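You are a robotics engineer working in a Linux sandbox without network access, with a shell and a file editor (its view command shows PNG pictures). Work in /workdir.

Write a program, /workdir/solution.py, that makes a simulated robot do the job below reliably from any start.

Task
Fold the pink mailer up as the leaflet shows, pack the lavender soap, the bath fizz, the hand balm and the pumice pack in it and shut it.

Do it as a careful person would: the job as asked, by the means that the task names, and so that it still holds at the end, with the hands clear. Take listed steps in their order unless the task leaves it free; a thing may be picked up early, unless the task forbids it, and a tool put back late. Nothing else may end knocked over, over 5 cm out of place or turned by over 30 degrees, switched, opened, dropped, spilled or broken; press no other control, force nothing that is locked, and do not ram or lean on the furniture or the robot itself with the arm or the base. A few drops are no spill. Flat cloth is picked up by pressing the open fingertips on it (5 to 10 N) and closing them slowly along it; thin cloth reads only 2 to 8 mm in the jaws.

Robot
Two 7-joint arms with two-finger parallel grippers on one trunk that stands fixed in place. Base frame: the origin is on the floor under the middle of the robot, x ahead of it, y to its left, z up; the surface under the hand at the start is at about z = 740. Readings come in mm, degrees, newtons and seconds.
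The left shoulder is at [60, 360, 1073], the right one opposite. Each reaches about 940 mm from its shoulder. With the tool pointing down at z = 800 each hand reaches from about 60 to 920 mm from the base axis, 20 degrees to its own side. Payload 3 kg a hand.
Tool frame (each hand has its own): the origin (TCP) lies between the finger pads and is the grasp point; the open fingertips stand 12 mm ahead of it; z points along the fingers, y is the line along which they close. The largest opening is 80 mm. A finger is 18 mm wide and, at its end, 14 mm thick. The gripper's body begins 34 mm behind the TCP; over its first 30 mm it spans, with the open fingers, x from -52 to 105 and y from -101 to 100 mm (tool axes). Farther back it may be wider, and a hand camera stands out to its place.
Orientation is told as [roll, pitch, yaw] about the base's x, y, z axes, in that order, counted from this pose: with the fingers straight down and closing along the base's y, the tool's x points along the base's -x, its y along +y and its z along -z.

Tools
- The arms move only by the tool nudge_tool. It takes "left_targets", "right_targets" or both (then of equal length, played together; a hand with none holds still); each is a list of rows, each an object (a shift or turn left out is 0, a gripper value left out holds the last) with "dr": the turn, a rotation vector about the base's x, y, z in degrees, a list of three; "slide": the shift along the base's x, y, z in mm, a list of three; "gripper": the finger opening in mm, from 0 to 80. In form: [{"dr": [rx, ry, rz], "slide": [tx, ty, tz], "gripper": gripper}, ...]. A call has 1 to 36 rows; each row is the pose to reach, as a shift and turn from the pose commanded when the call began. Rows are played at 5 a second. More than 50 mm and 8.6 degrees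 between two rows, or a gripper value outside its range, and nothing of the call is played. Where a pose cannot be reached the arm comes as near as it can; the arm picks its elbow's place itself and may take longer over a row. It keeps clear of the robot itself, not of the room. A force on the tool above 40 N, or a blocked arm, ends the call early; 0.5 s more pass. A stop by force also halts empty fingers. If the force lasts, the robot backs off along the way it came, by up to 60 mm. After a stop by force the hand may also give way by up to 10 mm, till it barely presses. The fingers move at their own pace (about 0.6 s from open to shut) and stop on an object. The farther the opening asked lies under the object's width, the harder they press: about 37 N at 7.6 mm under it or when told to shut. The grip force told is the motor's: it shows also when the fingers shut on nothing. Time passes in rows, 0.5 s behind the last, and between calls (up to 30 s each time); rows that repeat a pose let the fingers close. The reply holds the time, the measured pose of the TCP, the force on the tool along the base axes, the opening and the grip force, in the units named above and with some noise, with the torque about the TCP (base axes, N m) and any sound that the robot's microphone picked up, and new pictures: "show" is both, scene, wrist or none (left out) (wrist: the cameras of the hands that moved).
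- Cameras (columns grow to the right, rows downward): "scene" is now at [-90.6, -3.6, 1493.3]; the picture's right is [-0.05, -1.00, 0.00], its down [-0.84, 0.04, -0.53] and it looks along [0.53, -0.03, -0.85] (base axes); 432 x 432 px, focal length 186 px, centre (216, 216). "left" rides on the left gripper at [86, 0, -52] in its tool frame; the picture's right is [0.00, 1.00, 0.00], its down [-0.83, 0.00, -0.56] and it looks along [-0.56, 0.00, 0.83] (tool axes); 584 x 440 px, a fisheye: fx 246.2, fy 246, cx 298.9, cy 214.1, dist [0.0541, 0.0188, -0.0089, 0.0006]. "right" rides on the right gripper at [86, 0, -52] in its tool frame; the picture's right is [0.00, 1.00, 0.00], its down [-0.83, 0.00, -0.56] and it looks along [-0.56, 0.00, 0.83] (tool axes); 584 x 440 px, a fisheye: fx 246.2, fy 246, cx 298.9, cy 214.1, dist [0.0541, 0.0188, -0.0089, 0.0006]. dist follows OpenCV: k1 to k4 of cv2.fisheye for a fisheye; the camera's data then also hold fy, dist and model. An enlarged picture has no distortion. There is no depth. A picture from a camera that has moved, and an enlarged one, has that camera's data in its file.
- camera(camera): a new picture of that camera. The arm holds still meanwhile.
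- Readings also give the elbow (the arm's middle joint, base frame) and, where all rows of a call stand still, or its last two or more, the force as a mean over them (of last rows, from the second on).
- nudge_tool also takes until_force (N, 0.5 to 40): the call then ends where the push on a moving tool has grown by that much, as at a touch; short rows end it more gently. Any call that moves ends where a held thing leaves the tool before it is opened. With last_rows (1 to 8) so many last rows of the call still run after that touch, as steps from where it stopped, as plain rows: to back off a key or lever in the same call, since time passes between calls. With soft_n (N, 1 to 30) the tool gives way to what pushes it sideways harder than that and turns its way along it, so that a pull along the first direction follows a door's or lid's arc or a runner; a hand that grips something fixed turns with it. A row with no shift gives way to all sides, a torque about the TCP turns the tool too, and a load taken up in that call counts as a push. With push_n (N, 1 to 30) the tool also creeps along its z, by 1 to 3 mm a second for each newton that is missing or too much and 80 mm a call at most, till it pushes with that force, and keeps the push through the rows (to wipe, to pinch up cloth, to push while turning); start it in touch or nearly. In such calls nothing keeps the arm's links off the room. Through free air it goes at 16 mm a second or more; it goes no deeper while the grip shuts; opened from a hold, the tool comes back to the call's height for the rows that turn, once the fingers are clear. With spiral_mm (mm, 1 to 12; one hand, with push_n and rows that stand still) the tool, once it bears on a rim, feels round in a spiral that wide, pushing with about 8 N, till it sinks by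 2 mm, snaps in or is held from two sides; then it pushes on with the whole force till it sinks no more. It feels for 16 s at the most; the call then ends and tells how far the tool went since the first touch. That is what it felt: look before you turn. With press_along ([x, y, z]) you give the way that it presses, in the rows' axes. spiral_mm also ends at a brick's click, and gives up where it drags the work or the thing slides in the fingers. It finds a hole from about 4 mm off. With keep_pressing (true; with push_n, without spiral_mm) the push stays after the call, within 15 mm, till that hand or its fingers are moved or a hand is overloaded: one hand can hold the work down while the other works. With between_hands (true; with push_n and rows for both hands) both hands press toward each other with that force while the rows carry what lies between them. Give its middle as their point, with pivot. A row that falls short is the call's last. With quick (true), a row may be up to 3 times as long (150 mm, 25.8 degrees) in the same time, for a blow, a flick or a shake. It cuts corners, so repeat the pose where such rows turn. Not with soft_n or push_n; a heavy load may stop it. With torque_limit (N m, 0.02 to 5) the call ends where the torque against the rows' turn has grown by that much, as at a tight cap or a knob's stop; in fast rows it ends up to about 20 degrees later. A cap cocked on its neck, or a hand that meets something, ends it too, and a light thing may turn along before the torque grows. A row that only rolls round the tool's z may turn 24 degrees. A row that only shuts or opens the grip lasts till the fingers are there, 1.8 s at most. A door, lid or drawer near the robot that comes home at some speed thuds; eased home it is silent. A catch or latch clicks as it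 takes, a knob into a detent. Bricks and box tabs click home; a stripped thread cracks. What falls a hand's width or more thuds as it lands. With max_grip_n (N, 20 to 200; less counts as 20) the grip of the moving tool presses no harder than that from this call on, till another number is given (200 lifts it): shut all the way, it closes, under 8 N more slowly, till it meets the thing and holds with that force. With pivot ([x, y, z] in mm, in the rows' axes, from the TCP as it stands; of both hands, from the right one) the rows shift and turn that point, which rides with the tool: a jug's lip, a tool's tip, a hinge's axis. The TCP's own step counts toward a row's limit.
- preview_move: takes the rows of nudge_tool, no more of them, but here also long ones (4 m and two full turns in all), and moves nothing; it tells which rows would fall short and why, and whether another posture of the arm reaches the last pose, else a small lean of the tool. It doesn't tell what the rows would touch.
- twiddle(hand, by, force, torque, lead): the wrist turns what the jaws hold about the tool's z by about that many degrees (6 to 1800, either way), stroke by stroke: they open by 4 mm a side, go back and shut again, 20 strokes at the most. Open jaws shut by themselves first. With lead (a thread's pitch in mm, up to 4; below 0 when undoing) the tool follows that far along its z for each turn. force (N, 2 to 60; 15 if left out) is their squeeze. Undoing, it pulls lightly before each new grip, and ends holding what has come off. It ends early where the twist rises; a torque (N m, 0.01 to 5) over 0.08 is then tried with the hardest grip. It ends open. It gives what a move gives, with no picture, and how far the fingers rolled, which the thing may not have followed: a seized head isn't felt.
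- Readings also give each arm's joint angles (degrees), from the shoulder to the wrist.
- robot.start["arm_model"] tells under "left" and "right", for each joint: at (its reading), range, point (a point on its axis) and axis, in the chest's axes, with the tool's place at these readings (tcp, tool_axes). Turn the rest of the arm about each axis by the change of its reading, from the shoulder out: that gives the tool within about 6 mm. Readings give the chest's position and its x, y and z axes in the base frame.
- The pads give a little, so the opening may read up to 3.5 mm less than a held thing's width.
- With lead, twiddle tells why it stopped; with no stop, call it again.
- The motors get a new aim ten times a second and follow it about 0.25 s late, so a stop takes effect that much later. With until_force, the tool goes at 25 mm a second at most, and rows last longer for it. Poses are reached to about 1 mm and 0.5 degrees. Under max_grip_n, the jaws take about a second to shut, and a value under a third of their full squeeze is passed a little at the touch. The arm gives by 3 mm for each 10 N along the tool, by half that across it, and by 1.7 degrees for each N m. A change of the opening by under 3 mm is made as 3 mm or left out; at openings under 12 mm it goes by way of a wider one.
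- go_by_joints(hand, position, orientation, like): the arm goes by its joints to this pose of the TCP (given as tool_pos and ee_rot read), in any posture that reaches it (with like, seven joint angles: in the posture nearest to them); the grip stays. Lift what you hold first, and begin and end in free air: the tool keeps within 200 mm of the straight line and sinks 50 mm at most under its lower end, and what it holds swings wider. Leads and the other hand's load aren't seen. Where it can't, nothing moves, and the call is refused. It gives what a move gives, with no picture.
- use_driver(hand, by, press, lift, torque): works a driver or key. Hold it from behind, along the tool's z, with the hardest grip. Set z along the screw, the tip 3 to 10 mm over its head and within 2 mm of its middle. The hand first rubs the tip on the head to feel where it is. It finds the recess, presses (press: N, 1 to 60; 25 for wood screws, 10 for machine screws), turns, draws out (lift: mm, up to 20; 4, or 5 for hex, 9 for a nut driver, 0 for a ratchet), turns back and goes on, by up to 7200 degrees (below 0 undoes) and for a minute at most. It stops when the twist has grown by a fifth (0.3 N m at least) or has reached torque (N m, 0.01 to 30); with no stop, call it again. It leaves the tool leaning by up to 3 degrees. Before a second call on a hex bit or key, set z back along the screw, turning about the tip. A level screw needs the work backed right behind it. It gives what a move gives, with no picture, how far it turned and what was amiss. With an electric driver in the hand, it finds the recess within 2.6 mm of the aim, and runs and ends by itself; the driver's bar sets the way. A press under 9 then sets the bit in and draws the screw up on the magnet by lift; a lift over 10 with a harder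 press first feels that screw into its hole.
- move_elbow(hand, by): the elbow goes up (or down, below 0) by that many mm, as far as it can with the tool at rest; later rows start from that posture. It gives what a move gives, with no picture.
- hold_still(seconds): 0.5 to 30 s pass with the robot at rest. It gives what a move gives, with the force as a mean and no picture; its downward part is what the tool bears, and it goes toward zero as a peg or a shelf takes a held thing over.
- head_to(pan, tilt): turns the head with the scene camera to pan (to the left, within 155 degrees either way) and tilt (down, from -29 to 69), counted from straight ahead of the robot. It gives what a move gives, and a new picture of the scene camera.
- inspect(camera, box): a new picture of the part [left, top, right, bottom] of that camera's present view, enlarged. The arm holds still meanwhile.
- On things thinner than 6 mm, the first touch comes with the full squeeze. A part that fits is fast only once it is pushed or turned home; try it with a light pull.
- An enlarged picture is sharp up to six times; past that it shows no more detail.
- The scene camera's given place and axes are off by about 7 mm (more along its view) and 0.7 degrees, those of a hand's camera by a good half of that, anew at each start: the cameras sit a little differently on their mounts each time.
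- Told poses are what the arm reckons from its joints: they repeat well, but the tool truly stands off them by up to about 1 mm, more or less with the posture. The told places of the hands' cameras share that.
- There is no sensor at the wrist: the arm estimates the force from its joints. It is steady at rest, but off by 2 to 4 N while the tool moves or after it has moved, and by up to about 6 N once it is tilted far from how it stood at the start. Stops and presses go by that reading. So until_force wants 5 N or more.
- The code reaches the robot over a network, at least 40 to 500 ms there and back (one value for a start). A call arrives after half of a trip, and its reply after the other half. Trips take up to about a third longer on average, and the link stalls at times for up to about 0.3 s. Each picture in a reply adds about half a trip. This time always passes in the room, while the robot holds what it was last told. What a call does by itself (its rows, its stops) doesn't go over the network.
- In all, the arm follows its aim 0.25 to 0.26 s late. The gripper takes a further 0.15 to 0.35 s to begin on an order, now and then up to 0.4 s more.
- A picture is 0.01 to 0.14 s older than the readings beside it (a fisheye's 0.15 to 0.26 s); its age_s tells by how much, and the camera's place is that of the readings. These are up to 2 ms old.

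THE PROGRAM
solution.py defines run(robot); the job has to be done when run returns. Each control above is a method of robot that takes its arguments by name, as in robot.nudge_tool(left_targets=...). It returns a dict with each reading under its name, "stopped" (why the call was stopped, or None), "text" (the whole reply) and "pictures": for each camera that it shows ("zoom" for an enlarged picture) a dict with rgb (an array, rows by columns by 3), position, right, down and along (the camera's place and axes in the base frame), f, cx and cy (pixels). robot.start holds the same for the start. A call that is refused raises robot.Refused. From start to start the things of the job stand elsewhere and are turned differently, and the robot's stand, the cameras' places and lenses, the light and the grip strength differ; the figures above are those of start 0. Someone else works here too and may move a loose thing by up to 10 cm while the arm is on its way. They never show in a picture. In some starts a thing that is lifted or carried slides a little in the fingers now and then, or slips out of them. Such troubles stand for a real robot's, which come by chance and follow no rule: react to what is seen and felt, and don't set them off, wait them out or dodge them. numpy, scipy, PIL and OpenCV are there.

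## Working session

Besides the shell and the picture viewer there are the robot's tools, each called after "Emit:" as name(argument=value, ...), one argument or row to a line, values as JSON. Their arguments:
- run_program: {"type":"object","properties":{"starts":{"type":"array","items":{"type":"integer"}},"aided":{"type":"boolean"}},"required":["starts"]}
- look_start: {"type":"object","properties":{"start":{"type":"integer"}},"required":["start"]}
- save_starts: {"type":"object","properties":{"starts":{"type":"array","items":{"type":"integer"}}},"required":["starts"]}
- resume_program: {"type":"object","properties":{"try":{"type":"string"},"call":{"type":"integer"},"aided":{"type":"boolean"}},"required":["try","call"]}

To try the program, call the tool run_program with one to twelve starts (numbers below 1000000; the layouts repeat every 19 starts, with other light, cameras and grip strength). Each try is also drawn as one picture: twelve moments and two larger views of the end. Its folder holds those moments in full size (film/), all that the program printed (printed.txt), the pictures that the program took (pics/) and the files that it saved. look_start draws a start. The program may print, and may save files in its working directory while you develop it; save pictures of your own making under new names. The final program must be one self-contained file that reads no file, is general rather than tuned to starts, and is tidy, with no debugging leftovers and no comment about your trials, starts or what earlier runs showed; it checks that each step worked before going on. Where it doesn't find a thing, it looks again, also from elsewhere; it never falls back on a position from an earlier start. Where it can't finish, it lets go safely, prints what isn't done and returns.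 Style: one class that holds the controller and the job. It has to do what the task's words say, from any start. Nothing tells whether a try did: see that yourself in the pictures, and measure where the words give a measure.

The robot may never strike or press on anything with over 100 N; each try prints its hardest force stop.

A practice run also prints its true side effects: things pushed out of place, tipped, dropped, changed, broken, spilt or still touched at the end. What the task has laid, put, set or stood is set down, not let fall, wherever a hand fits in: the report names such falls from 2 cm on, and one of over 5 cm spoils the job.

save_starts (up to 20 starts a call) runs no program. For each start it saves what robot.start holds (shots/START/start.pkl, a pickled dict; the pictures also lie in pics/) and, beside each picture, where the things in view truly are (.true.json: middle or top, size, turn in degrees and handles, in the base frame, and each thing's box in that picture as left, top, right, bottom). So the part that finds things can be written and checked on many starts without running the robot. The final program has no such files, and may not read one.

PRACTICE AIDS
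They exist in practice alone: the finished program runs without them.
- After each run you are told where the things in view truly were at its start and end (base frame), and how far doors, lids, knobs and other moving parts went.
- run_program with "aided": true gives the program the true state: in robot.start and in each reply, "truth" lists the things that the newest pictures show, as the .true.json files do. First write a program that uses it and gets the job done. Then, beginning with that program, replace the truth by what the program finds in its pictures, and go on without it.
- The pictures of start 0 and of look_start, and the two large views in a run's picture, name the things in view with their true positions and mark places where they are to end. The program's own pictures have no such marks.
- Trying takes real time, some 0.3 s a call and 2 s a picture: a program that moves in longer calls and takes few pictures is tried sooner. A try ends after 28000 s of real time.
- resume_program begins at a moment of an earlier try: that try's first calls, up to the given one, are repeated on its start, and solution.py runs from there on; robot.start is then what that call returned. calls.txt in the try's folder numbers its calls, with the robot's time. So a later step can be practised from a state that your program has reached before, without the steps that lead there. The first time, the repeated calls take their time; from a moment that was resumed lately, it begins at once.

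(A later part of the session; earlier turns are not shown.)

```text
truly, parts that move: pink mailer left back ear turns from 90 (shut) to 0 (open) degrees: 0 at the start, -16.2 to 152.6 on the way, 89.4 at the end; pink mailer left inner wall turns from 90 (shut) to 0 (open) degrees: -0 at the start, -0 to 110.8 on the way, 89.3 at the end; pink mailer left lid wing turns from 90 (shut) to 0 (open) degrees: 0 at the start, -0.8 to 171.4 on the way, 98.4 at the end; pink mailer left wall top turns from 90 (shut) to 0 (open) degrees: -0 at the start, -0 to 90.2 on the way, 90 at the end; pink mailer left outer wall turns from 90 (shut) to 0 (open) degrees: -0 at the start, -0 to 90.5 on the way, 89.5 at the end; pink mailer right front ear turns from 90 (shut) to 0 (open) degrees: -0 at the start, -5 to 161.3 on the way, 89.4 at the end; pink mailer right inner wall turns from 90 (shut) to 0 (open) degrees: 0 at the start, 0 to 110.2 on the way, 89.1 at the end; pink mailer right wall top turns from 90 (shut) to 0 (open) degrees: -0 at the start, -0 to 99 on the way, 90.2 at the end
Could not pack the lavender soap: the lavender soap is not between the fingers
The mailer is folded, packed and shut.
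t=626

start 22: the program ran to its end; ended at 425 s after 205 calls; force stops 0; side effects: none; picture: runs/077_start22/film.png
truly, at the start (base frame, mm): pink mailer middle [475.0, -19.0, 741.0], turned -60.0 degrees; lavender soap middle [646.0, 329.0, 749.0], turned 72.0 degrees; pink mailer inside top [479.0, -17.0, 743.0], turned -60.0 degrees; bath fizz middle [508.0, 276.0, 749.0], turned 3.0 degrees; hand balm middle [452.0, -504.0, 749.0], turned 120.0 degrees; pumice pack middle [798.0, -175.0, 749.0], turned -60.0 degrees; pink mailer right wall top middle [555.0, -157.0, 741.0], turned to -0.0 degrees (shut 90.0, open 0.0); pink mailer right front ear middle [465.0, -160.0, 741.0], turned to -0.0 degrees (shut 90.0, open 0.0); pink mailer right inner wall middle [570.0, -185.0, 741.0], turned to -0.0 degrees (shut 90.0, open 0.0); pink mailer right outer wall middle [539.0, -129.0, 741.0], turned to -0.0 degrees (shut 90.0, open 0.0); pink mailer right back ear middle [602.0, -81.0, 741.0], turned to 0.0 degrees (shut 90.0, open 0.0); pink mailer front wall middle [406.0, -58.0, 741.0], turned to 0.0 degrees (shut 90.0, open 0.0); pink mailer back wall middle [546.0, 21.0, 741.0], turned to -0.0 degrees (shut 90.0, open 0.0); pink mailer right lid wing middle [668.0, -33.0, 741.0], turned to 0.0 degrees (shut 90.0, open 0.0); pink mailer left lid wing middle [561.0, 154.0, 741.0], turned to 0.0 degrees (shut 90.0, open 0.0); pink mailer left back ear middle [486.0, 123.0, 741.0], turned to 0.0 degrees (shut 90.0, open 0.0)
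truly, at the end (base frame, mm): pink mailer middle [461.0, 10.0, 748.0], turned 17.0 degrees; lavender soap middle [613.0, 470.0, 749.0], turned 180.0 degrees; pink mailer inside top [460.0, 14.0, 749.0], turned 17.0 degrees; bath fizz middle [519.0, 470.0, 749.0], turned 0.0 degrees; hand balm middle [452.0, -504.0, 749.0], turned 120.0 degrees; pumice pack middle [616.0, -471.0, 749.0], turned 0.0 degrees; pink mailer tuck flap middle [393.0, 234.0, 742.0], turned to 0.2 degrees (shut 90.0, open 0.0); pink mailer right lid wing middle [518.0, 194.0, 742.0], turned to 0.1 degrees (shut 90.0, open 0.0); pink mailer lid middle [415.0, 162.0, 742.0], turned to -0.1 degrees (shut 90.0, open 0.0); pink mailer left front ear middle [364.0, -74.0, 782.0], turned to -5.2 degrees (shut 90.0, open 0.0); pink mailer left lid wing middle [312.0, 131.0, 742.0], turned to 0.1 degrees (shut 90.0, open 0.0); pink mailer right back ear middle [551.0, 120.0, 742.0], turned to 0.1 degrees (shut 90.0, open 0.0); pink mailer back wall middle [438.0, 87.0, 742.0], turned to 7.2 degrees (shut 90.0, open 0.0); pink mailer front wall middle [476.0, -37.0, 783.0], turned to 85.7 degrees (shut 90.0, open 0.0); pink mailer left back ear middle [326.0, 51.0, 742.0], turned to 0.1 degrees (shut 90.0, open 0.0); pink mailer left outer wall middle [339.0, -27.0, 748.0], turned to 0.3 degrees (shut 90.0, open 0.0)
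truly, parts that move: pink mailer right wall top turns from 90 (shut) to 0 (open) degrees: -0 at the start, -0 to -0 on the way, -0 at the end; pink mailer right front ear turns from 90 (shut) to 0 (open) degrees: -0 at the start, -16.5 to -0 on the way, -5.2 at the end; pink mailer right inner wall turns from 90 (shut) to 0 (open) degrees: -0 at the start, -0 to -0 on the way, 0 at the end; pink mailer right outer wall turns from 90 (shut) to 0 (open) degrees: -0 at the start, -0 to 3.2 on the way, 0.5 at the end; pink mailer right back ear turns from 90 (shut) to 0 (open) degrees: 0 at the start, 0 to 0.1 on the way, 0.1 at the end; pink mailer front wall turns from 90 (shut) to 0 (open) degrees: 0 at the start, 0 to 143.5 on the way, 85.7 at the end; pink mailer back wall turns from 90 (shut) to 0 (open) degrees: -0 at the start, -0 to 54.8 on the way, 7.2 at the end; pink mailer right lid wing turns from 90 (shut) to 0 (open) degrees: 0 at the start, 0 to 0.1 on the way, 0.1 at the end
Could not raise the front and back walls: the walls do not stand
Could not raise the front and back walls: the walls do not stand
Could not raise the front and back walls: the walls do not stand
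Could not raise the front and back walls: the walls do not stand
Not done: raise the front and back walls; turn the mailer round; fold in the first front ear; fold in the first back ear; fold up the first side; fold in the second front ear; fold in the second back ear; fold up the second side; pack the lavender soap; pack the bath fizz; pack the hand balm; pack the pumice pack; crease the wings and the tuck; shut the lid
t=425

start 23: the program ran to its end; ended at 406 s after 215 calls; force stops 0; side effects: none; picture: runs/077_start23/film.png
truly, at the start (base frame, mm): pink mailer middle [485.0, 14.0, 741.0], turned -156.0 degrees; lavender soap middle [299.0, 138.0, 749.0], turned -132.0 degrees; pink mailer inside top [487.0, 11.0, 743.0], turned -156.0 degrees; bath fizz middle [472.0, 236.0, 749.0], turned 18.0 degrees; hand balm middle [330.0, -294.0, 749.0], turned 99.0 degrees; pumice pack middle [457.0, -311.0, 749.0], turned -98.0 degrees; pink mailer left front ear middle [561.0, 134.0, 741.0], turned to -0.0 degrees (shut 90.0, open 0.0); pink mailer left inner wall middle [660.0, 91.0, 741.0], turned to -0.0 degrees (shut 90.0, open 0.0); pink mailer left wall top middle [631.0, 78.0, 741.0], turned to -0.0 degrees (shut 90.0, open 0.0); pink mailer tuck flap middle [579.0, -201.0, 741.0], turned to -0.0 degrees (shut 90.0, open 0.0); pink mailer left outer wall middle [602.0, 65.0, 741.0], turned to -0.0 degrees (shut 90.0, open 0.0); pink mailer right lid wing middle [450.0, -176.0, 741.0], turned to 0.0 degrees (shut 90.0, open 0.0); pink mailer lid middle [549.0, -132.0, 741.0], turned to -0.0 degrees (shut 90.0, open 0.0); pink mailer left back ear middle [624.0, -11.0, 741.0], turned to 0.0 degrees (shut 90.0, open 0.0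); pink mailer front wall middle [453.0, 88.0, 741.0], turned to 0.0 degrees (shut 90.0, open 0.0); pink mailer right back ear middle [409.0, -105.0, 741.0], turned to 0.0 degrees (shut 90.0, open 0.0)
truly, at the end (base frame, mm): pink mailer middle [441.0, -10.0, 748.0], turned 165.0 degrees; lavender soap middle [614.0, 470.0, 749.0], turned -180.0 degrees; pink mailer inside top [440.0, -14.0, 749.0], turned 165.0 degrees; bath fizz middle [518.0, 470.0, 749.0], turned 0.0 degrees; hand balm middle [613.0, -470.0, 749.0], turned 0.0 degrees; pumice pack middle [519.0, -470.0, 749.0], turned 180.0 degrees; pink mailer tuck flap middle [381.0, -236.0, 742.0], turned to 0.2 degrees (shut 90.0, open 0.0); pink mailer left lid wing middle [505.0, -192.0, 742.0], turned to 0.0 degrees (shut 90.0, open 0.0); pink mailer lid middle [400.0, -164.0, 742.0], turned to -0.0 degrees (shut 90.0, open 0.0); pink mailer right front ear middle [342.0, 71.0, 782.0], turned to -8.4 degrees (shut 90.0, open 0.0); pink mailer right lid wing middle [296.0, -136.0, 742.0], turned to 0.1 degrees (shut 90.0, open 0.0); pink mailer left back ear middle [534.0, -116.0, 742.0], turned to 0.0 degrees (shut 90.0, open 0.0); pink mailer back wall middle [421.0, -88.0, 742.0], turned to 7.1 degrees (shut 90.0, open 0.0); pink mailer front wall middle [454.0, 37.0, 783.0], turned to 86.6 degrees (shut 90.0, open 0.0); pink mailer right back ear middle [307.0, -56.0, 742.0], turned to 0.1 degrees (shut 90.0, open 0.0); pink mailer left outer wall middle [564.0, -43.0, 748.0], turned to 0.5 degrees (shut 90.0, open 0.0)
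truly, parts that move: pink mailer left front ear turns from 90 (shut) to 0 (open) degrees: -0 at the start, -20.9 to -0 on the way, -8.4 at the end; pink mailer left inner wall turns from 90 (shut) to 0 (open) degrees: -0 at the start, -0 to -0 on the way, -0 at the end; pink mailer left wall top turns from 90 (shut) to 0 (open) degrees: -0 at the start, -0 to -0 on the way, -0 at the end; pink mailer tuck flap turns from 90 (shut) to 0 (open) degrees: -0 at the start, -0 to 0.2 on the way, 0.2 at the end; pink mailer left outer wall turns from 90 (shut) to 0 (open) degrees: -0 at the start, -0 to 3 on the way, 0.5 at the end; pink mailer right lid wing turns from 90 (shut) to 0 (open) degrees: 0 at the start, 0 to 0.1 on the way, 0.1 at the end; pink mailer lid turns from 90 (shut) to 0 (open) degrees: -0 at the start, -0.8 to 0.4 on the way, -0 at the end; pink mailer left back ear turns from 90 (shut) to 0 (open) degrees: 0 at the start, 0 to 0 on the way, 0 at the end
Could not raise the front and back walls: the walls do not stand
Could not raise the front and back walls: the walls do not stand
Could not raise the front and back walls: the walls do not stand
Could not raise the front and back walls: the walls do not stand
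Not done: raise the front and back walls; turn the mailer round; fold in the first front ear; fold in the first back ear; fold up the first side; fold in the second front ear; fold in the second back ear; fold up the second side; pack the lavender soap; pack the bath fizz; pack the hand balm; pack the pumice pack; crease the wings and the tuck; shut the lid
t=406

start 24: the program ran to its end; ended at 670 s after 373 calls; force stops 0; side effects: none; picture: runs/077_start24/film.png
truly, at the start (base frame, mm): pink mailer middle [631.0, 36.0, 741.0], turned 66.0 degrees; lavender soap middle [552.0, 272.0, 749.0], turned -159.0 degrees; pink mailer inside top [627.0, 38.0, 743.0], turned 66.0 degrees; bath fizz middle [444.0, 354.0, 749.0], turned -60.0 degrees; hand balm middle [511.0, -295.0, 749.0], turned 135.0 degrees; pumice pack middle [424.0, -102.0, 749.0], turned 116.0 degrees; pink mailer left inner wall middle [552.0, -138.0, 741.0], turned to -0.0 degrees (shut 90.0, open 0.0); pink mailer left wall top middle [565.0, -109.0, 741.0], turned to -0.0 degrees (shut 90.0, open 0.0); pink mailer left outer wall middle [579.0, -80.0, 741.0], turned to -0.0 degrees (shut 90.0, open 0.0); pink mailer left front ear middle [655.0, -103.0, 741.0], turned to -0.0 degrees (shut 90.0, open 0.0); pink mailer left back ear middle [511.0, -38.0, 741.0], turned to 0.0 degrees (shut 90.0, open 0.0); pink mailer right lid wing middle [530.0, 201.0, 741.0], turned to 0.0 degrees (shut 90.0, open 0.0); pink mailer front wall middle [704.0, 3.0, 741.0], turned to 0.0 degrees (shut 90.0, open 0.0); pink mailer right back ear middle [607.0, 176.0, 741.0], turned to 0.0 degrees (shut 90.0, open 0.0); pink mailer lid middle [486.0, 102.0, 741.0], turned to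 -0.0 degrees (shut 90.0, open 0.0); pink mailer left lid wing middle [441.0, 3.0, 741.0], turned to 0.0 degrees (shut 90.0, open 0.0)
truly, at the end (base frame, mm): pink mailer middle [476.0, 1.0, 741.0], turned -91.0 degrees; pink mailer left wall top middle [477.0, 96.0, 800.0], turned to 90.2 degrees (shut 90.0, open 0.0); pink mailer right wall top middle [474.0, -95.0, 800.0], turned to 90.2 degrees (shut 90.0, open 0.0); pink mailer left outer wall middle [477.0, 99.0, 771.0], turned to 89.5 degrees (shut 90.0, open 0.0); pink mailer right outer wall middle [474.0, -98.0, 771.0], turned to 89.5 degrees (shut 90.0, open 0.0); pink mailer left inner wall middle [477.0, 92.0, 771.0], turned to 89.1 degrees (shut 90.0, open 0.0); pink mailer right inner wall middle [474.0, -91.0, 771.0], turned to 89.1 degrees (shut 90.0, open 0.0); pink mailer left lid wing middle [478.0, 84.0, 776.0], turned to 99.4 degrees (shut 90.0, open 0.0); pink mailer right lid wing middle [476.0, -82.0, 777.0], turned to 103.3 degrees (shut 90.0, open 0.0); pink mailer lid middle [476.0, 1.0, 797.0], turned to 91.5 degrees (shut 90.0, open 0.0); pink mailer front wall middle [424.0, 1.0, 770.0], turned to 89.2 degrees (shut 90.0, open 0.0); pink mailer tuck flap middle [427.0, 1.0, 769.0], turned to 88.1 degrees (shut 90.0, open 0.0); pink mailer back wall middle [527.0, 0.0, 771.0], turned to 91.2 degrees (shut 90.0, open 0.0)
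truly, parts that move: pink mailer left inner wall turns from 90 (shut) to 0 (open) degrees: -0 at the start, -0 to 109.4 on the way, 89.1 at the end; pink mailer left wall top turns from 90 (shut) to 0 (open) degrees: -0 at the start, -0 to 99.2 on the way, 90.2 at the end; pink mailer left outer wall turns from 90 (shut) to 0 (open) degrees: -0 at the start, -0 to 90.4 on the way, 89.5 at the end; pink mailer left front ear turns from 90 (shut) to 0 (open) degrees: -0 at the start, -13.7 to 165 on the way, 89.4 at the end; pink mailer left back ear turns from 90 (shut) to 0 (open) degrees: 0 at the start, -1.8 to 145.8 on the way, 89.5 at the end; pink mailer right lid wing turns from 90 (shut) to 0 (open) degrees: 0 at the start, -0.4 to 172 on the way, 103.3 at the end; pink mailer front wall turns from 90 (shut) to 0 (open) degrees: 0 at the start, 0 to 142.8 on the way, 89.2 at the end; pink mailer right back ear turns from 90 (shut) to 0 (open) degrees: 0 at the start, -1.8 to 152.2 on the way, 89.5 at the end
Could not put the gifts aside: the lavender soap is not between the fingers
Could not put the gifts aside: the fingers met something
Could not raise the front and back walls: the front wall did not come up
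The mailer is folded, packed and shut.
t=668

start 25: the program ran to its end; ended at 595 s after 337 calls; force stops 0; side effects: none; picture: runs/077_start25/film.png
truly, at the start (base frame, mm): pink mailer middle [506.0, 132.0, 741.0], turned 100.0 degrees; lavender soap middle [559.0, 363.0, 749.0], turned -62.0 degrees; pink mailer inside top [502.0, 131.0, 743.0], turned 100.0 degrees; bath fizz middle [647.0, 332.0, 749.0], turned -91.0 degrees; hand balm middle [467.0, -217.0, 749.0], turned -176.0 degrees; pumice pack middle [583.0, -283.0, 749.0], turned 5.0 degrees; pink mailer left inner wall middle [539.0, -57.0, 741.0], turned to -0.0 degrees (shut 90.0, open 0.0); pink mailer left wall top middle [534.0, -26.0, 741.0], turned to -0.0 degrees (shut 90.0, open 0.0); pink mailer right outer wall middle [484.0, 257.0, 741.0], turned to -0.0 degrees (shut 90.0, open 0.0); pink mailer right wall top middle [479.0, 289.0, 741.0], turned to -0.0 degrees (shut 90.0, open 0.0); pink mailer right back ear middle [408.0, 234.0, 741.0], turned to 0.0 degrees (shut 90.0, open 0.0); pink mailer right inner wall middle [473.0, 320.0, 741.0], turned to -0.0 degrees (shut 90.0, open 0.0); pink mailer right front ear middle [564.0, 261.0, 741.0], turned to -0.0 degrees (shut 90.0, open 0.0); pink mailer left outer wall middle [528.0, 6.0, 741.0], turned to -0.0 degrees (shut 90.0, open 0.0); pink mailer right lid wing middle [330.0, 211.0, 741.0], turned to 0.0 degrees (shut 90.0, open 0.0); pink mailer back wall middle [427.0, 118.0, 741.0], turned to -0.0 degrees (shut 90.0, open 0.0)
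truly, at the end (base frame, mm): pink mailer middle [480.0, 2.0, 741.0], turned -91.0 degrees; pink mailer left wall top middle [482.0, 97.0, 800.0], turned to 85.4 degrees (shut 90.0, open 0.0); pink mailer right wall top middle [478.0, -93.0, 799.0], turned to 90.8 degrees (shut 90.0, open 0.0); pink mailer left outer wall middle [482.0, 100.0, 771.0], turned to 89.5 degrees (shut 90.0, open 0.0); pink mailer right outer wall middle [478.0, -97.0, 771.0], turned to 89.5 degrees (shut 90.0, open 0.0); pink mailer left inner wall middle [482.0, 93.0, 772.0], turned to 93.9 degrees (shut 90.0, open 0.0); pink mailer left lid wing middle [483.0, 86.0, 776.0], turned to 98.1 degrees (shut 90.0, open 0.0); pink mailer right inner wall middle [478.0, -89.0, 771.0], turned to 88.5 degrees (shut 90.0, open 0.0); pink mailer right lid wing middle [479.0, -80.0, 777.0], turned to 103.3 degrees (shut 90.0, open 0.0); pink mailer lid middle [480.0, 2.0, 797.0], turned to 91.5 degrees (shut 90.0, open 0.0); pink mailer front wall middle [428.0, 3.0, 770.0], turned to 89.2 degrees (shut 90.0, open 0.0); pink mailer tuck flap middle [431.0, 3.0, 769.0], turned to 88.1 degrees (shut 90.0, open 0.0); pink mailer back wall middle [531.0, 1.0, 771.0], turned to 91.2 degrees (shut 90.0, open 0.0)
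truly, parts that move: pink mailer left inner wall turns from 90 (shut) to 0 (open) degrees: -0 at the start, -0 to 110.3 on the way, 93.9 at the end; pink mailer left wall top turns from 90 (shut) to 0 (open) degrees: -0 at the start, -0 to 85.5 on the way, 85.4 at the end; pink mailer right outer wall turns from 90 (shut) to 0 (open) degrees: -0 at the start, -0 to 90.4 on the way, 89.5 at the end; pink mailer right wall top turns from 90 (shut) to 0 (open) degrees: -0 at the start, -0 to 99.2 on the way, 90.8 at the end; pink mailer right back ear turns from 90 (shut) to 0 (open) degrees: 0 at the start, -14.2 to 145.1 on the way, 89.4 at the end; pink mailer right inner wall turns from 90 (shut) to 0 (open) degrees: -0 at the start, -0 to 105 on the way, 88.5 at the end; pink mailer right front ear turns from 90 (shut) to 0 (open) degrees: -0 at the start, -4.7 to 161.4 on the way, 89.4 at the end; pink mailer left outer wall turns from 90 (shut) to 0 (open) degrees: -0 at the start, -0 to 90.5 on the way, 89.5 at the end
Could not pack the lavender soap: stopped in row 5 (left hand): the held thing left the tool; the commanded pose is now the measured one
The mailer is folded, packed and shut.
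t=594

start 27: the program ran to its end; ended at 520 s after 314 calls; force stops 0; side effects: none; picture: runs/077_start27/film.png
truly, at the start (base frame, mm): pink mailer middle [509.0, 28.0, 741.0], turned -34.0 degrees; lavender soap middle [390.0, 298.0, 749.0], turned -178.0 degrees; pink mailer inside top [512.0, 31.0, 743.0], turned -34.0 degrees; bath fizz middle [521.0, 315.0, 749.0], turned -41.0 degrees; hand balm middle [631.0, -325.0, 749.0], turned 176.0 degrees; pumice pack middle [399.0, -324.0, 749.0], turned 9.0 degrees; pink mailer left lid wing middle [508.0, 221.0, 741.0], turned to 0.0 degrees (shut 90.0, open 0.0); pink mailer tuck flap middle [640.0, 223.0, 741.0], turned to -0.0 degrees (shut 90.0, open 0.0); pink mailer left back ear middle [456.0, 159.0, 741.0], turned to 0.0 degrees (shut 90.0, open 0.0); pink mailer lid middle [598.0, 161.0, 741.0], turned to -0.0 degrees (shut 90.0, open 0.0); pink mailer back wall middle [554.0, 95.0, 741.0], turned to -0.0 degrees (shut 90.0, open 0.0); pink mailer left outer wall middle [403.0, 99.0, 741.0], turned to -0.0 degrees (shut 90.0, open 0.0); pink mailer left wall top middle [376.0, 117.0, 741.0], turned to -0.0 degrees (shut 90.0, open 0.0); pink mailer left inner wall middle [350.0, 134.0, 741.0], turned to -0.0 degrees (shut 90.0, open 0.0); pink mailer right front ear middle [563.0, -103.0, 741.0], turned to -0.0 degrees (shut 90.0, open 0.0); pink mailer right lid wing middle [688.0, 101.0, 741.0], turned to 0.0 degrees (shut 90.0, open 0.0)
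truly, at the end (base frame, mm): pink mailer middle [475.0, -3.0, 741.0], turned -92.0 degrees; pink mailer right wall top middle [472.0, -98.0, 800.0], turned to 86.1 degrees (shut 90.0, open 0.0); pink mailer left wall top middle [478.0, 92.0, 800.0], turned to 90.3 degrees (shut 90.0, open 0.0); pink mailer right outer wall middle [472.0, -102.0, 771.0], turned to 89.5 degrees (shut 90.0, open 0.0); pink mailer right inner wall middle [472.0, -94.0, 772.0], turned to 93.2 degrees (shut 90.0, open 0.0); pink mailer left outer wall middle [478.0, 95.0, 771.0], turned to 89.5 degrees (shut 90.0, open 0.0); pink mailer right lid wing middle [474.0, -85.0, 777.0], turned to 103.3 degrees (shut 90.0, open 0.0); pink mailer left inner wall middle [478.0, 88.0, 771.0], turned to 89.0 degrees (shut 90.0, open 0.0); pink mailer left lid wing middle [479.0, 81.0, 776.0], turned to 97.4 degrees (shut 90.0, open 0.0); pink mailer lid middle [476.0, -3.0, 797.0], turned to 91.5 degrees (shut 90.0, open 0.0); pink mailer front wall middle [423.0, -1.0, 770.0], turned to 89.2 degrees (shut 90.0, open 0.0); pink mailer tuck flap middle [426.0, -2.0, 769.0], turned to 88.0 degrees (shut 90.0, open 0.0); pink mailer back wall middle [526.0, -5.0, 771.0], turned to 91.2 degrees (shut 90.0, open 0.0)
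truly, parts that move: pink mailer left lid wing turns from 90 (shut) to 0 (open) degrees: 0 at the start, -1.2 to 172 on the way, 97.4 at the end; pink mailer tuck flap turns from 90 (shut) to 0 (open) degrees: -0 at the start, -2 to 112.3 on the way, 88 at the end; pink mailer left back ear turns from 90 (shut) to 0 (open) degrees: 0 at the start, -16.2 to 144.9 on the way, 89.4 at the end; pink mailer lid turns from 90 (shut) to 0 (open) degrees: -0 at the start, -21.8 to 91.5 on the way, 91.5 at the end; pink mailer back wall turns from 90 (shut) to 0 (open) degrees: -0 at the start, -0 to 143.6 on the way, 91.2 at the end; pink mailer left outer wall turns from 90 (shut) to 0 (open) degrees: -0 at the start, -0 to 90.4 on the way, 89.5 at the end; pink mailer left wall top turns from 90 (shut) to 0 (open) degrees: -0 at the start, -0 to 99 on the way, 90.3 at the end; pink mailer left inner wall turns from 90 (shut) to 0 (open) degrees: -0 at the start, -0 to 107.2 on the way, 89 at the end
The mailer is folded, packed and shut.
t=519

start 28: the program ran to its end; ended at 737 s after 396 calls; force stops 0; side effects: none; picture: runs/077_start28/film.png
truly, at the start (base frame, mm): pink mailer middle [453.0, 72.0, 741.0], turned -116.0 degrees; lavender soap middle [398.0, 348.0, 749.0], turned 56.0 degrees; pink mailer inside top [456.0, 71.0, 743.0], turned -116.0 degrees; bath fizz middle [505.0, 395.0, 749.0], turned 9.0 degrees; hand balm middle [417.0, -242.0, 749.0], turned -168.0 degrees; pumice pack middle [494.0, -249.0, 749.0], turned 83.0 degrees; pink mailer right lid wing middle [550.0, -94.0, 741.0], turned to 0.0 degrees (shut 90.0, open 0.0); pink mailer tuck flap middle [664.0, -29.0, 741.0], turned to -0.0 degrees (shut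 90.0, open 0.0); mailer leaflet middle [839.0, 12.0, 873.0], turned -84.0 degrees; pink mailer left inner wall middle [535.0, 245.0, 741.0], turned to -0.0 degrees (shut 90.0, open 0.0); pink mailer left wall top middle [521.0, 217.0, 741.0], turned to -0.0 degrees (shut 90.0, open 0.0); pink mailer lid middle [596.0, 4.0, 741.0], turned to -0.0 degrees (shut 90.0, open 0.0); pink mailer right back ear middle [473.0, -68.0, 741.0], turned to 0.0 degrees (shut 90.0, open 0.0); pink mailer left outer wall middle [507.0, 187.0, 741.0], turned to -0.0 degrees (shut 90.0, open 0.0); pink mailer left front ear middle [432.0, 212.0, 741.0], turned to -0.0 degrees (shut 90.0, open 0.0); pink mailer left back ear middle [574.0, 144.0, 741.0], turned to 0.0 degrees (shut 90.0, open 0.0)
truly, at the end (base frame, mm): pink mailer middle [480.0, 8.0, 741.0], turned -90.0 degrees; pink mailer left wall top middle [481.0, 103.0, 800.0], turned to 89.1 degrees (shut 90.0, open 0.0); pink mailer right wall top middle [480.0, -87.0, 800.0], turned to 89.9 degrees (shut 90.0, open 0.0); pink mailer left outer wall middle [481.0, 107.0, 771.0], turned to 89.5 degrees (shut 90.0, open 0.0); pink mailer left inner wall middle [481.0, 100.0, 771.0], turned to 90.2 degrees (shut 90.0, open 0.0); pink mailer left lid wing middle [482.0, 92.0, 776.0], turned to 98.3 degrees (shut 90.0, open 0.0); pink mailer right outer wall middle [480.0, -90.0, 771.0], turned to 89.5 degrees (shut 90.0, open 0.0); pink mailer right inner wall middle [480.0, -83.0, 771.0], turned to 89.4 degrees (shut 90.0, open 0.0); pink mailer right lid wing middle [481.0, -74.0, 777.0], turned to 103.3 degrees (shut 90.0, open 0.0); pink mailer lid middle [481.0, 8.0, 797.0], turned to 91.5 degrees (shut 90.0, open 0.0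); pink mailer front wall middle [428.0, 9.0, 770.0], turned to 89.2 degrees (shut 90.0, open 0.0); pink mailer tuck flap middle [431.0, 9.0, 769.0], turned to 88.1 degrees (shut 90.0, open 0.0); pink mailer back wall middle [531.0, 8.0, 771.0], turned to 91.2 degrees (shut 90.0, open 0.0)
truly, parts that move: pink mailer right lid wing turns from 90 (shut) to 0 (open) degrees: 0 at the start, -1.2 to 172 on the way, 103.3 at the end; pink mailer tuck flap turns from 90 (shut) to 0 (open) degrees: -0 at the start, -0 to 115 on the way, 88.1 at the end; pink mailer left inner wall turns from 90 (shut) to 0 (open) degrees: -0 at the start, -0 to 110.9 on the way, 90.2 at the end; pink mailer left wall top turns from 90 (shut) to 0 (open) degrees: -0 at the start, -0 to 89.2 on the way, 89.1 at the end; pink mailer lid turns from 90 (shut) to 0 (open) degrees: -0 at the start, -22.5 to 91.5 on the way, 91.5 at the end; pink mailer right back ear turns from 90 (shut) to 0 (open) degrees: 0 at the start, -16.1 to 146.3 on the way, 89.4 at the end; pink mailer left outer wall turns from 90 (shut) to 0 (open) degrees: -0 at the start, -0 to 90.5 on the way, 89.5 at the end; pink mailer left front ear turns from 90 (shut) to 0 (open) degrees: -0 at the start, -4.4 to 163.8 on the way, 89.4 at the end
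Could not put the gifts aside: the hand balm is not between the fingers
Could not fold up the first side: the side has sprung open
The mailer is folded, packed and shut.
t=736

start 30: the program ran to its end; ended at 576 s after 303 calls; force stops 0; side effects: none; picture: runs/077_start30/film.png
truly, at the start (base frame, mm): pink mailer middle [482.0, -4.0, 741.0], turned -88.0 degrees; lavender soap middle [384.0, 219.0, 749.0], turned 143.0 degrees; pink mailer inside top [486.0, -4.0, 743.0], turned -88.0 degrees; bath fizz middle [403.0, 371.0, 749.0], turned -88.0 degrees; hand balm middle [430.0, -338.0, 749.0], turned -157.0 degrees; pumice pack middle [571.0, -418.0, 749.0], turned -167.0 degrees; pink mailer left inner wall middle [476.0, 187.0, 741.0], turned to -0.0 degrees (shut 90.0, open 0.0); pink mailer left wall top middle [477.0, 156.0, 741.0], turned to -0.0 degrees (shut 90.0, open 0.0); pink mailer left outer wall middle [478.0, 123.0, 741.0], turned to -0.0 degrees (shut 90.0, open 0.0); pink mailer left back ear middle [558.0, 116.0, 741.0], turned to 0.0 degrees (shut 90.0, open 0.0); pink mailer left front ear middle [400.0, 111.0, 741.0], turned to -0.0 degrees (shut 90.0, open 0.0); pink mailer right inner wall middle [488.0, -195.0, 741.0], turned to -0.0 degrees (shut 90.0, open 0.0); pink mailer right back ear middle [565.0, -119.0, 741.0], turned to 0.0 degrees (shut 90.0, open 0.0); pink mailer right lid wing middle [645.0, -107.0, 741.0], turned to 0.0 degrees (shut 90.0, open 0.0); pink mailer right wall top middle [487.0, -164.0, 741.0], turned to -0.0 degrees (shut 90.0, open 0.0); pink mailer left lid wing middle [639.0, 109.0, 741.0], turned to 0.0 degrees (shut 90.0, open 0.0)
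truly, at the end (base frame, mm): pink mailer middle [461.0, 0.0, 741.0], turned -88.0 degrees; pink mailer left wall top middle [458.0, 95.0, 800.0], turned to 90.4 degrees (shut 90.0, open 0.0); pink mailer right wall top middle [463.0, -95.0, 800.0], turned to 90.1 degrees (shut 90.0, open 0.0); pink mailer left outer wall middle [458.0, 98.0, 771.0], turned to 89.5 degrees (shut 90.0, open 0.0); pink mailer right outer wall middle [463.0, -99.0, 771.0], turned to 89.5 degrees (shut 90.0, open 0.0); pink mailer right front ear middle [434.0, -96.0, 769.0], turned to 89.4 degrees (shut 90.0, open 0.0); pink mailer left inner wall middle [458.0, 91.0, 771.0], turned to 88.9 degrees (shut 90.0, open 0.0); pink mailer right inner wall middle [463.0, -92.0, 771.0], turned to 89.1 degrees (shut 90.0, open 0.0); pink mailer left lid wing middle [459.0, 84.0, 776.0], turned to 97.8 degrees (shut 90.0, open 0.0); pink mailer right lid wing middle [464.0, -82.0, 777.0], turned to 103.3 degrees (shut 90.0, open 0.0); pink mailer lid middle [461.0, 0.0, 797.0], turned to 91.5 degrees (shut 90.0, open 0.0); pink mailer front wall middle [409.0, -2.0, 770.0], turned to 89.3 degrees (shut 90.0, open 0.0); pink mailer tuck flap middle [412.0, -2.0, 769.0], turned to 88.0 degrees (shut 90.0, open 0.0); pink mailer back wall middle [511.0, 1.0, 771.0], turned to 91.2 degrees (shut 90.0, open 0.0)
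truly, parts that move: pink mailer left inner wall turns from 90 (shut) to 0 (open) degrees: -0 at the start, -0 to 110.1 on the way, 88.9 at the end; pink mailer left wall top turns from 90 (shut) to 0 (open) degrees: -0 at the start, -0 to 99.2 on the way, 90.4 at the end; pink mailer left outer wall turns from 90 (shut) to 0 (open) degrees: -0 at the start, -0 to 90.5 on the way, 89.5 at the end; pink mailer left back ear turns from 90 (shut) to 0 (open) degrees: 0 at the start, -16.2 to 144.9 on the way, 89.5 at the end; pink mailer left front ear turns from 90 (shut) to 0 (open) degrees: -0 at the start, -5.6 to 164.1 on the way, 89.4 at the end; pink mailer right inner wall turns from 90 (shut) to 0 (open) degrees: -0 at the start, -0 to 109.7 on the way, 89.1 at the end; pink mailer right back ear turns from 90 (shut) to 0 (open) degrees: 0 at the start, -16.2 to 150.7 on the way, 89.5 at the end; pink mailer right lid wing turns from 90 (shut) to 0 (open) degrees: 0 at the start, 0 to 172 on the way, 103.3 at the end
The mailer is folded, packed and shut.
t=575

start 33: the program ran to its end; ended at 384 s after 206 calls; force stops 0; side effects: none; picture: runs/077_start33/film.png
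truly, at the start (base frame, mm): pink mailer middle [576.0, -143.0, 741.0], turned 59.0 degrees; lavender soap middle [444.0, 363.0, 749.0], turned -24.0 degrees; pink mailer inside top [573.0, -141.0, 743.0], turned 59.0 degrees; bath fizz middle [522.0, 152.0, 749.0], turned 16.0 degrees; hand balm middle [381.0, -276.0, 749.0], turned -27.0 degrees; pumice pack middle [515.0, -481.0, 749.0], turned 13.0 degrees; pink mailer right lid wing middle [496.0, 33.0, 741.0], turned to 0.0 degrees (shut 90.0, open 0.0); pink mailer right back ear middle [570.0, -1.0, 741.0], turned to 0.0 degrees (shut 90.0, open 0.0); pink mailer tuck flap middle [376.0, -20.0, 741.0], turned to -0.0 degrees (shut 90.0, open 0.0); pink mailer lid middle [440.0, -60.0, 741.0], turned to -0.0 degrees (shut 90.0, open 0.0); pink mailer back wall middle [508.0, -101.0, 741.0], turned to -0.0 degrees (shut 90.0, open 0.0); pink mailer left inner wall middle [477.0, -306.0, 741.0], turned to -0.0 degrees (shut 90.0, open 0.0); pink mailer right outer wall middle [643.0, -34.0, 741.0], turned to -0.0 degrees (shut 90.0, open 0.0); pink mailer right wall top middle [660.0, -6.0, 741.0], turned to -0.0 degrees (shut 90.0, open 0.0); pink mailer left wall top middle [493.0, -279.0, 741.0], turned to -0.0 degrees (shut 90.0, open 0.0); pink mailer right inner wall middle [676.0, 21.0, 741.0], turned to -0.0 degrees (shut 90.0, open 0.0)
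truly, at the end (base frame, mm): pink mailer middle [444.0, -1.0, 748.0], turned 20.0 degrees; lavender soap middle [517.0, 469.0, 749.0], turned 0.0 degrees; pink mailer inside top [443.0, 3.0, 749.0], turned 20.0 degrees; bath fizz middle [614.0, 469.0, 749.0], turned 0.0 degrees; hand balm middle [611.0, -471.0, 749.0], turned 0.0 degrees; pumice pack middle [515.0, -481.0, 749.0], turned 13.0 degrees; pink mailer tuck flap middle [364.0, 219.0, 742.0], turned to 0.2 degrees (shut 90.0, open 0.0); pink mailer right lid wing middle [491.0, 186.0, 742.0], turned to 0.2 degrees (shut 90.0, open 0.0); pink mailer lid middle [390.0, 148.0, 742.0], turned to -0.0 degrees (shut 90.0, open 0.0); pink mailer left front ear middle [352.0, -91.0, 782.0], turned to -7.9 degrees (shut 90.0, open 0.0); pink mailer right back ear middle [528.0, 113.0, 742.0], turned to 0.1 degrees (shut 90.0, open 0.0); pink mailer front wall middle [461.0, -47.0, 783.0], turned to 86.4 degrees (shut 90.0, open 0.0); pink mailer back wall middle [417.0, 74.0, 742.0], turned to 7.0 degrees (shut 90.0, open 0.0); pink mailer left lid wing middle [288.0, 112.0, 742.0], turned to 0.6 degrees (shut 90.0, open 0.0); pink mailer left outer wall middle [325.0, -45.0, 748.0], turned to 0.5 degrees (shut 90.0, open 0.0); pink mailer left wall top middle [294.0, -56.0, 748.0], turned to -0.0 degrees (shut 90.0, open 0.0)
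truly, parts that move: pink mailer right lid wing turns from 90 (shut) to 0 (open) degrees: 0 at the start, 0 to 0.2 on the way, 0.2 at the end; pink mailer right back ear turns from 90 (shut) to 0 (open) degrees: 0 at the start, 0 to 0.1 on the way, 0.1 at the end; pink mailer tuck flap turns from 90 (shut) to 0 (open) degrees: -0 at the start, -0 to 0.2 on the way, 0.2 at the end; pink mailer lid turns from 90 (shut) to 0 (open) degrees: -0 at the start, -0.4 to 0.3 on the way, -0 at the end; pink mailer back wall turns from 90 (shut) to 0 (open) degrees: -0 at the start, -0 to 54.7 on the way, 7 at the end; pink mailer left inner wall turns from 90 (shut) to 0 (open) degrees: -0 at the start, -0 to -0 on the way, -0 at the end; pink mailer right outer wall turns from 90 (shut) to 0 (open) degrees: -0 at the start, -0 to 3.2 on the way, 0.6 at the end; pink mailer right wall top turns from 90 (shut) to 0 (open) degrees: -0 at the start, -0 to -0 on the way, -0 at the end
Could not raise the front and back walls: the walls do not stand
Could not raise the front and back walls: the walls do not stand
Could not raise the front and back walls: the walls do not stand
Could not raise the front and back walls: the walls do not stand
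Not done: raise the front and back walls; turn the mailer round; fold in the first front ear; fold in the first back ear; fold up the first side; fold in the second front ear; fold in the second back ear; fold up the second side; pack the lavender soap; pack the bath fizz; pack the hand balm; pack the pumice pack; crease the wings and the tuck; shut the lid
t=384

start 36: the program ran to its end; ended at 673 s after 379 calls; force stops 0; side effects: none; picture: runs/077_start36/film.png
truly, at the start (base frame, mm): pink mailer middle [539.0, 59.0, 741.0], turned -73.0 degrees; lavender soap middle [577.0, 303.0, 749.0], turned -66.0 degrees; pink mailer inside top [543.0, 61.0, 743.0], turned -73.0 degrees; bath fizz middle [675.0, 341.0, 749.0], turned -29.0 degrees; hand balm middle [400.0, -323.0, 749.0], turned 164.0 degrees; pumice pack middle [597.0, -352.0, 749.0], turned -80.0 degrees; pink mailer left back ear middle [580.0, 195.0, 741.0], turned to 0.0 degrees (shut 90.0, open 0.0); pink mailer left wall top middle [492.0, 212.0, 741.0], turned to -0.0 degrees (shut 90.0, open 0.0); pink mailer left inner wall middle [482.0, 242.0, 741.0], turned to -0.0 degrees (shut 90.0, open 0.0); pink mailer left outer wall middle [501.0, 181.0, 741.0], turned to -0.0 degrees (shut 90.0, open 0.0); pink mailer left lid wing middle [660.0, 210.0, 741.0], turned to 0.0 degrees (shut 90.0, open 0.0); pink mailer left front ear middle [429.0, 148.0, 741.0], turned to -0.0 degrees (shut 90.0, open 0.0); pink mailer back wall middle [616.0, 83.0, 741.0], turned to -0.0 degrees (shut 90.0, open 0.0); pink mailer lid middle [692.0, 107.0, 741.0], turned to -0.0 degrees (shut 90.0, open 0.0); pink mailer front wall middle [463.0, 35.0, 741.0], turned to 0.0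 degrees (shut 90.0, open 0.0); pink mailer tuck flap middle [763.0, 129.0, 741.0], turned to -0.0 degrees (shut 90.0, open 0.0)
truly, at the end (base frame, mm): pink mailer middle [481.0, 2.0, 741.0], turned -91.0 degrees; pink mailer left wall top middle [483.0, 98.0, 800.0], turned to 90.2 degrees (shut 90.0, open 0.0); pink mailer right wall top middle [478.0, -93.0, 800.0], turned to 89.5 degrees (shut 90.0, open 0.0); pink mailer left outer wall middle [483.0, 101.0, 771.0], turned to 89.5 degrees (shut 90.0, open 0.0); pink mailer right outer wall middle [478.0, -96.0, 771.0], turned to 89.5 degrees (shut 90.0, open 0.0); pink mailer left inner wall middle [483.0, 94.0, 771.0], turned to 89.1 degrees (shut 90.0, open 0.0); pink mailer left lid wing middle [484.0, 86.0, 776.0], turned to 98.6 degrees (shut 90.0, open 0.0); pink mailer right inner wall middle [479.0, -89.0, 771.0], turned to 89.8 degrees (shut 90.0, open 0.0); pink mailer right lid wing middle [480.0, -80.0, 777.0], turned to 103.3 degrees (shut 90.0, open 0.0); pink mailer lid middle [481.0, 2.0, 797.0], turned to 91.5 degrees (shut 90.0, open 0.0); pink mailer front wall middle [429.0, 4.0, 770.0], turned to 89.3 degrees (shut 90.0, open 0.0); pink mailer tuck flap middle [432.0, 4.0, 769.0], turned to 88.1 degrees (shut 90.0, open 0.0); pink mailer back wall middle [532.0, 1.0, 771.0], turned to 91.2 degrees (shut 90.0, open 0.0)
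truly, parts that move: pink mailer left back ear turns from 90 (shut) to 0 (open) degrees: 0 at the start, -15 to 145.3 on the way, 89.4 at the end; pink mailer left wall top turns from 90 (shut) to 0 (open) degrees: -0 at the start, -0 to 99.1 on the way, 90.2 at the end; pink mailer left inner wall turns from 90 (shut) to 0 (open) degrees: -0 at the start, -0 to 104.9 on the way, 89.1 at the end; pink mailer left outer wall turns from 90 (shut) to 0 (open) degrees: -0 at the start, -0 to 90.4 on the way, 89.5 at the end; pink mailer left lid wing turns from 90 (shut) to 0 (open) degrees: 0 at the start, -1.5 to 172 on the way, 98.6 at the end; pink mailer left front ear turns from 90 (shut) to 0 (open) degrees: -0 at the start, -3.5 to 162.3 on the way, 89.4 at the end; pink mailer back wall turns from 90 (shut) to 0 (open) degrees: -0 at the start, -0 to 143.3 on the way, 91.2 at the end; pink mailer lid turns from 90 (shut) to 0 (open) degrees: -0 at the start, -18.6 to 91.5 on the way, 91.5 at the end
Could not fold up the first side: the side has sprung open
The mailer is folded, packed and shut.
t=672
```

```bash
cd /workdir; awk '/^== 3 /,/^== 4 /' runs/077_start22/log.txt | cut -c1-190 | sed -n '14,62p'; echo; for s in 19 24; do awk '/^== 3 /,/^== 4 /' runs/077_start$s/log.txt | cut -c1-190 | sed -n '14,22p'; done
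```

```text
 80 t129 prise_base:944 R[-28 -163 62.7] F[-1 -0 1] w0.0 box[1 5 18 -0] ba=20 ou-=3 ou+=3 
 81 t133 get_under_front:966 R[40 -88 22.2] F[2 -1 1] w0.0 box[1 0 19 -0] ba=21 ou+=3 ou-=3 
 82 t137 get_under_front:968 R[40 -80 39.9] F[2 -2 1] w0.0 box[1 1 23 -0] ba=26 fr=3 ou+=3 ou-=3 
 83 t141 get_under_front:969 L[-11 13 59.4] F[0 0 0] w80.0 box[-1 5 22 -0] ba=24 
 84 t145 get_under_front:971 L[-8 14 9.0] F[1 -3 17] w80.0 R[40 -89 25.2] F[2 -4 -4] w0.0 box[2 6 4 3] fr=32 ba=19 
 85 t150 pin_front:977 R[40 -23 34.6] F[-1 -6 5] w0.0 q[-45 65 59] box[2 12 0 6] fr=118 ba=14 
 86 t153 pin_front:978 R[40 -22 20.6] F[2 -3 4] w0.0 q[-44 66 57] box[-0 25 0 9] fr=108 ba=16 TOUCH
 87 t154 pin_front:980 R[39 -23 11.9] F[-0 -1 6] w0.0 q[-43 66 56] box[-4 39 0 11] fr=70 ba=18 
 88 t156 pin_front:981 L[-9 58 100.6] F[0 2 0] w80.0 q[-1 24 42] box[-4 42 17 11] fr=69 ba=18 
  elbow left [12 21 30 136 48 11 -92] None ['left hand out of reach, approached as far as the arm can: row 1']
 90 t161 raise_back:999 L[25 249 34.8] F[2 1 -0] w0.0 box[-4 40 17 11] fr=69 ba=18 
 91 t166 raise_back:1000 L[26 91 184.7] F[2 1 -0] w0.0 box[-4 40 17 11] fr=69 ba=18 
 92 t169 raise_back:1002 L[26 63 45.3] F[1 2 -0] w0.0 box[-4 40 17 11] fr=69 ba=18 
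 93 t172 raise_back:1003 L[26 23 38.3] F[2 1 1] w0.0 box[-4 40 17 11] fr=69 ba=18 
 94 t174 raise_back:1004 L[26 23 16.0] F[2 -1 2] w0.0 box[-4 37 6 11] fr=69 ba=15 
 95 t176 raise_back:1005 L[26 24 8.2] F[0 1 14] w0.0 box[-4 37 0 11] fr=69 
 97 t185 raise_back:1007 L[25 226 116.0] F[1 1 -0] w0.0 box[-4 38 7 11] fr=69 ba=7 
 98 t188 raise_walls:1015 R[19 -117 95.0] F[2 0 1] w0.0 box[-4 38 7 11] fr=69 ba=7 
 99 t191 home:440 L[-56 373 280.4] F[0 0 0] w0.0 R[-2 -184 155.9] F[2 -1 0] w0.0 q[-85 24 94] box[-4 23 7 11] fr=69 ba=7 
  tidied right [4 -29 0 153 -0 56 5] 
# f07 raise_walls:1018 ok=1 seen 0.86 n588 cpu3.5 at[475 -23 10] err[-0.2 -1.0 -0.1] fr=69/69(0.8) ba=7/7(0.0) li=0/0(0.5)
!! FAILED raise the front and back walls RuntimeError('the walls do not stand')
104 t201 home:440 R[-99 -294 280.4] F[-0 -2 1] w0.0 box[0 1 7 0] fr=69 ba=7 
105 t202 home:440 L[18 354 280.1] F[-0 1 0] w0.0 box[0 1 7 0] fr=69 ba=7 
# f08 insist:1312 ok=1 seen 0.88 n603 cpu0.2 at[476 -23 10] err[-0.1 -1.1 -0.1] B=7/?(0.0) fr=69/69(0.8) ba=6/7(0.0) li=0/0(0.5)
109 t206 get_under_front:953 R[-28 -137 167.8] F[-1 -0 -0] w0.0 box[0 1 7 0] fr=69 ba=7 
  tidied left [14 -3 24 149 55 20 -86] 
# f09 get_under_front:955 ok=1 seen 0.79 n613 cpu0.3 at[476 -23 10] err[-0.0 -0.9 -0.0] B=7/?(0.0) fr=69/69(0.8) ba=7/7(0.0) li=1/0(0.3)
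114 t212 get_under_front:961 L[-10 70 13.6] F[0 1 1] w79.5 box[0 1 7 0] ba=7 fr=69 
115 t215 get_under_front:965 L[-9 70 7.2] F[0 0 1] w79.5 box[0 1 7 0] ba=7 fr=69 TOUCH
116 t216 get_under_front:965 L[-9 70 6.7] F[-1 1 20] w79.5 box[0 1 7 0] ba=7 fr=69 
117 t218 get_under_front:966 R[40 -88 22.4] F[4 -2 2] w0.0 box[0 1 7 0] ba=7 fr=69 
118 t221 get_under_front:969 L[-11 13 59.4] F[0 0 0] w79.5 box[-0 1 7 0] fr=69 ba=7 
119 t225 get_under_front:971 L[-11 15 6.9] F[-1 2 16] w79.7 R[40 -89 26.3] F[0 -2 1] w0.0 box[-0 -2 0 0] fr=69 ba=8 
120 t230 pin_front:977 R[39 -25 33.4] F[0 -9 3] w0.0 q[19 35 7] box[-0 -0 0 0] fr=136 ba=8 fe+=-3 fe-=-3 
121 t231 pin_front:978 R[40 -22 32.8] F[2 -3 8] w0.0 q[18 36 7] box[0 1 0 1] fr=138 ba=8 fe+=-8 fe-=-8 TOUCH
122 t233 pin_front:980 R[40 -21 28.9] F[-1 -1 16] w0.0 q[18 36 8] box[0 1 0 1] fr=142 ba=8 fe+=-16 fe-=-16 
123 t235 pin_front:981 L[-10 59 99.1] F[1 -0 0] w79.5 q[28 16 16] box[0 1 0 1] fr=143 fe+=-15 ba=8 fe-=-15 
124 t239 raise_back:999 L[26 249 34.4] F[0 0 0] w0.0 box[0 -1 0 1] fr=143 fe+=-14 ba=8 
125 t243 raise_back:1000 L[26 91 184.5] F[2 0 -0] w0.0 box[0 -1 0 1] fr=143 fe+=-14 ba=8 fe-=-14 
126 t246 raise_back:1002 L[25 63 45.2] F[2 -0 1] w0.0 box[0 -1 0 1] fr=143 ba=8 fe+=-14 
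127 t249 raise_back:1003 L[25 24 36.6] F[2 1 -1] w0.0 box[0 -1 0 1] fr=143 ba=8 fe+=-14 
128 t252 raise_back:1004 L[25 24 15.4] F[1 0 1] w0.0 box[0 -1 0 1] fr=143 ba=4 fe+=-14 
129 t253 raise_back:1005 L[26 24 8.0] F[-1 1 13] w0.0 box[0 -1 0 1] fr=142 fe+=-15 
131 t263 raise_back:1007 L[26 225 115.3] F[0 -0 -1] w0.0 box[0 -1 0 1] fr=143 fe+=-15 ba=6 
132 t266 raise_walls:1015 R[19 -117 93.7] F[1 -2 2] w0.0 box[-2 9 7 2] fr=85 fe+=-4 fe-=-4 ba=7 
133 t270 home:440 L[20 336 279.3] F[1 -0 1] w0.0 R[-101 -313 277.0] F[1 0 1] w0.0 box[-2 -6 7 2] fe-=-4 fr=85 ba=7 
# f10 raise_walls:1018 ok=1 seen 0.79 n573 cpu3.5 at[471 -12 12] err[-0.0 -1.3 -0.2] fr=84/85(0.6) ba=6/7(0.0) li=0/-0(0.4)
!! FAILED raise the front and back walls RuntimeError('the walls do not stand')

 89 t121 prise_base:944 L[-28 -162 62.6] F[-1 3 0] w0.0 box[0 5 18 -0] ba=19 ou+=3 ou-=3 
 90 t125 get_under_front:966 L[40 -88 22.3] F[0 -0 1] w0.0 box[0 1 19 0] ba=21 ou-=3 ou+=3 
 91 t129 get_under_front:968 L[40 -80 39.8] F[-0 1 -0] w0.0 box[0 2 24 0] ba=26 ou+=3 
 92 t132 get_under_front:969 R[-10 13 59.9] F[0 2 1] w79.8 box[-1 4 23 0] ba=26 
 93 t136 get_under_front:971 R[-8 13 10.2] F[2 -1 19] w79.7 L[40 -90 25.8] F[1 0 -4] w0.0 box[2 4 5 3] fr=32 ba=20 
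 94 t140 pin_front:977 L[40 -23 34.2] F[0 -3 4] w0.0 q[-41 66 58] box[3 16 0 8] fr=113 ba=15 
 95 t143 pin_front:978 L[41 -21 15.8] F[-1 -0 12] w0.0 q[-39 67 56] box[3 16 0 8] fr=134 ba=15 
!! FAILED raise the front and back walls RuntimeError('the front wall did not come up')
 96 t145 let_go:459 L[41 -22 20.0] F[-4 -4 5] w15.5 box[3 18 0 9] fr=122 ba=15 
128 t182 prise_base:944 R[-29 -163 63.3] F[-1 0 4] w0.0 box[1 5 18 0] ba=20 ou-=3 
129 t186 get_under_front:966 R[39 -88 22.2] F[-2 -3 1] w0.0 box[2 0 19 0] ba=21 ou+=3 ou-=3 
130 t190 get_under_front:968 R[40 -80 40.3] F[-1 -1 2] w0.0 box[1 1 24 0] ba=26 
131 t193 get_under_front:969 L[-10 13 60.0] F[-2 -1 0] w80.1 box[1 3 23 0] ba=26 
132 t197 get_under_front:971 L[-7 13 9.5] F[2 -3 16] w79.9 R[40 -89 25.5] F[-0 -2 -0] w0.0 box[3 5 5 4] fr=32 ba=20 
133 t202 pin_front:977 R[40 -24 33.3] F[-2 -5 3] w0.0 q[-18 41 38] box[4 16 0 9] fr=112 ba=14 
134 t205 pin_front:978 R[41 -22 15.1] F[-3 -3 13] w0.0 q[-18 44 38] box[4 16 0 9] fr=132 ba=14 
!! FAILED raise the front and back walls RuntimeError('the front wall did not come up')
135 t208 let_go:459 R[43 -25 19.2] F[1 -5 2] w15.4 box[4 19 0 11] fr=116 ba=15 
```

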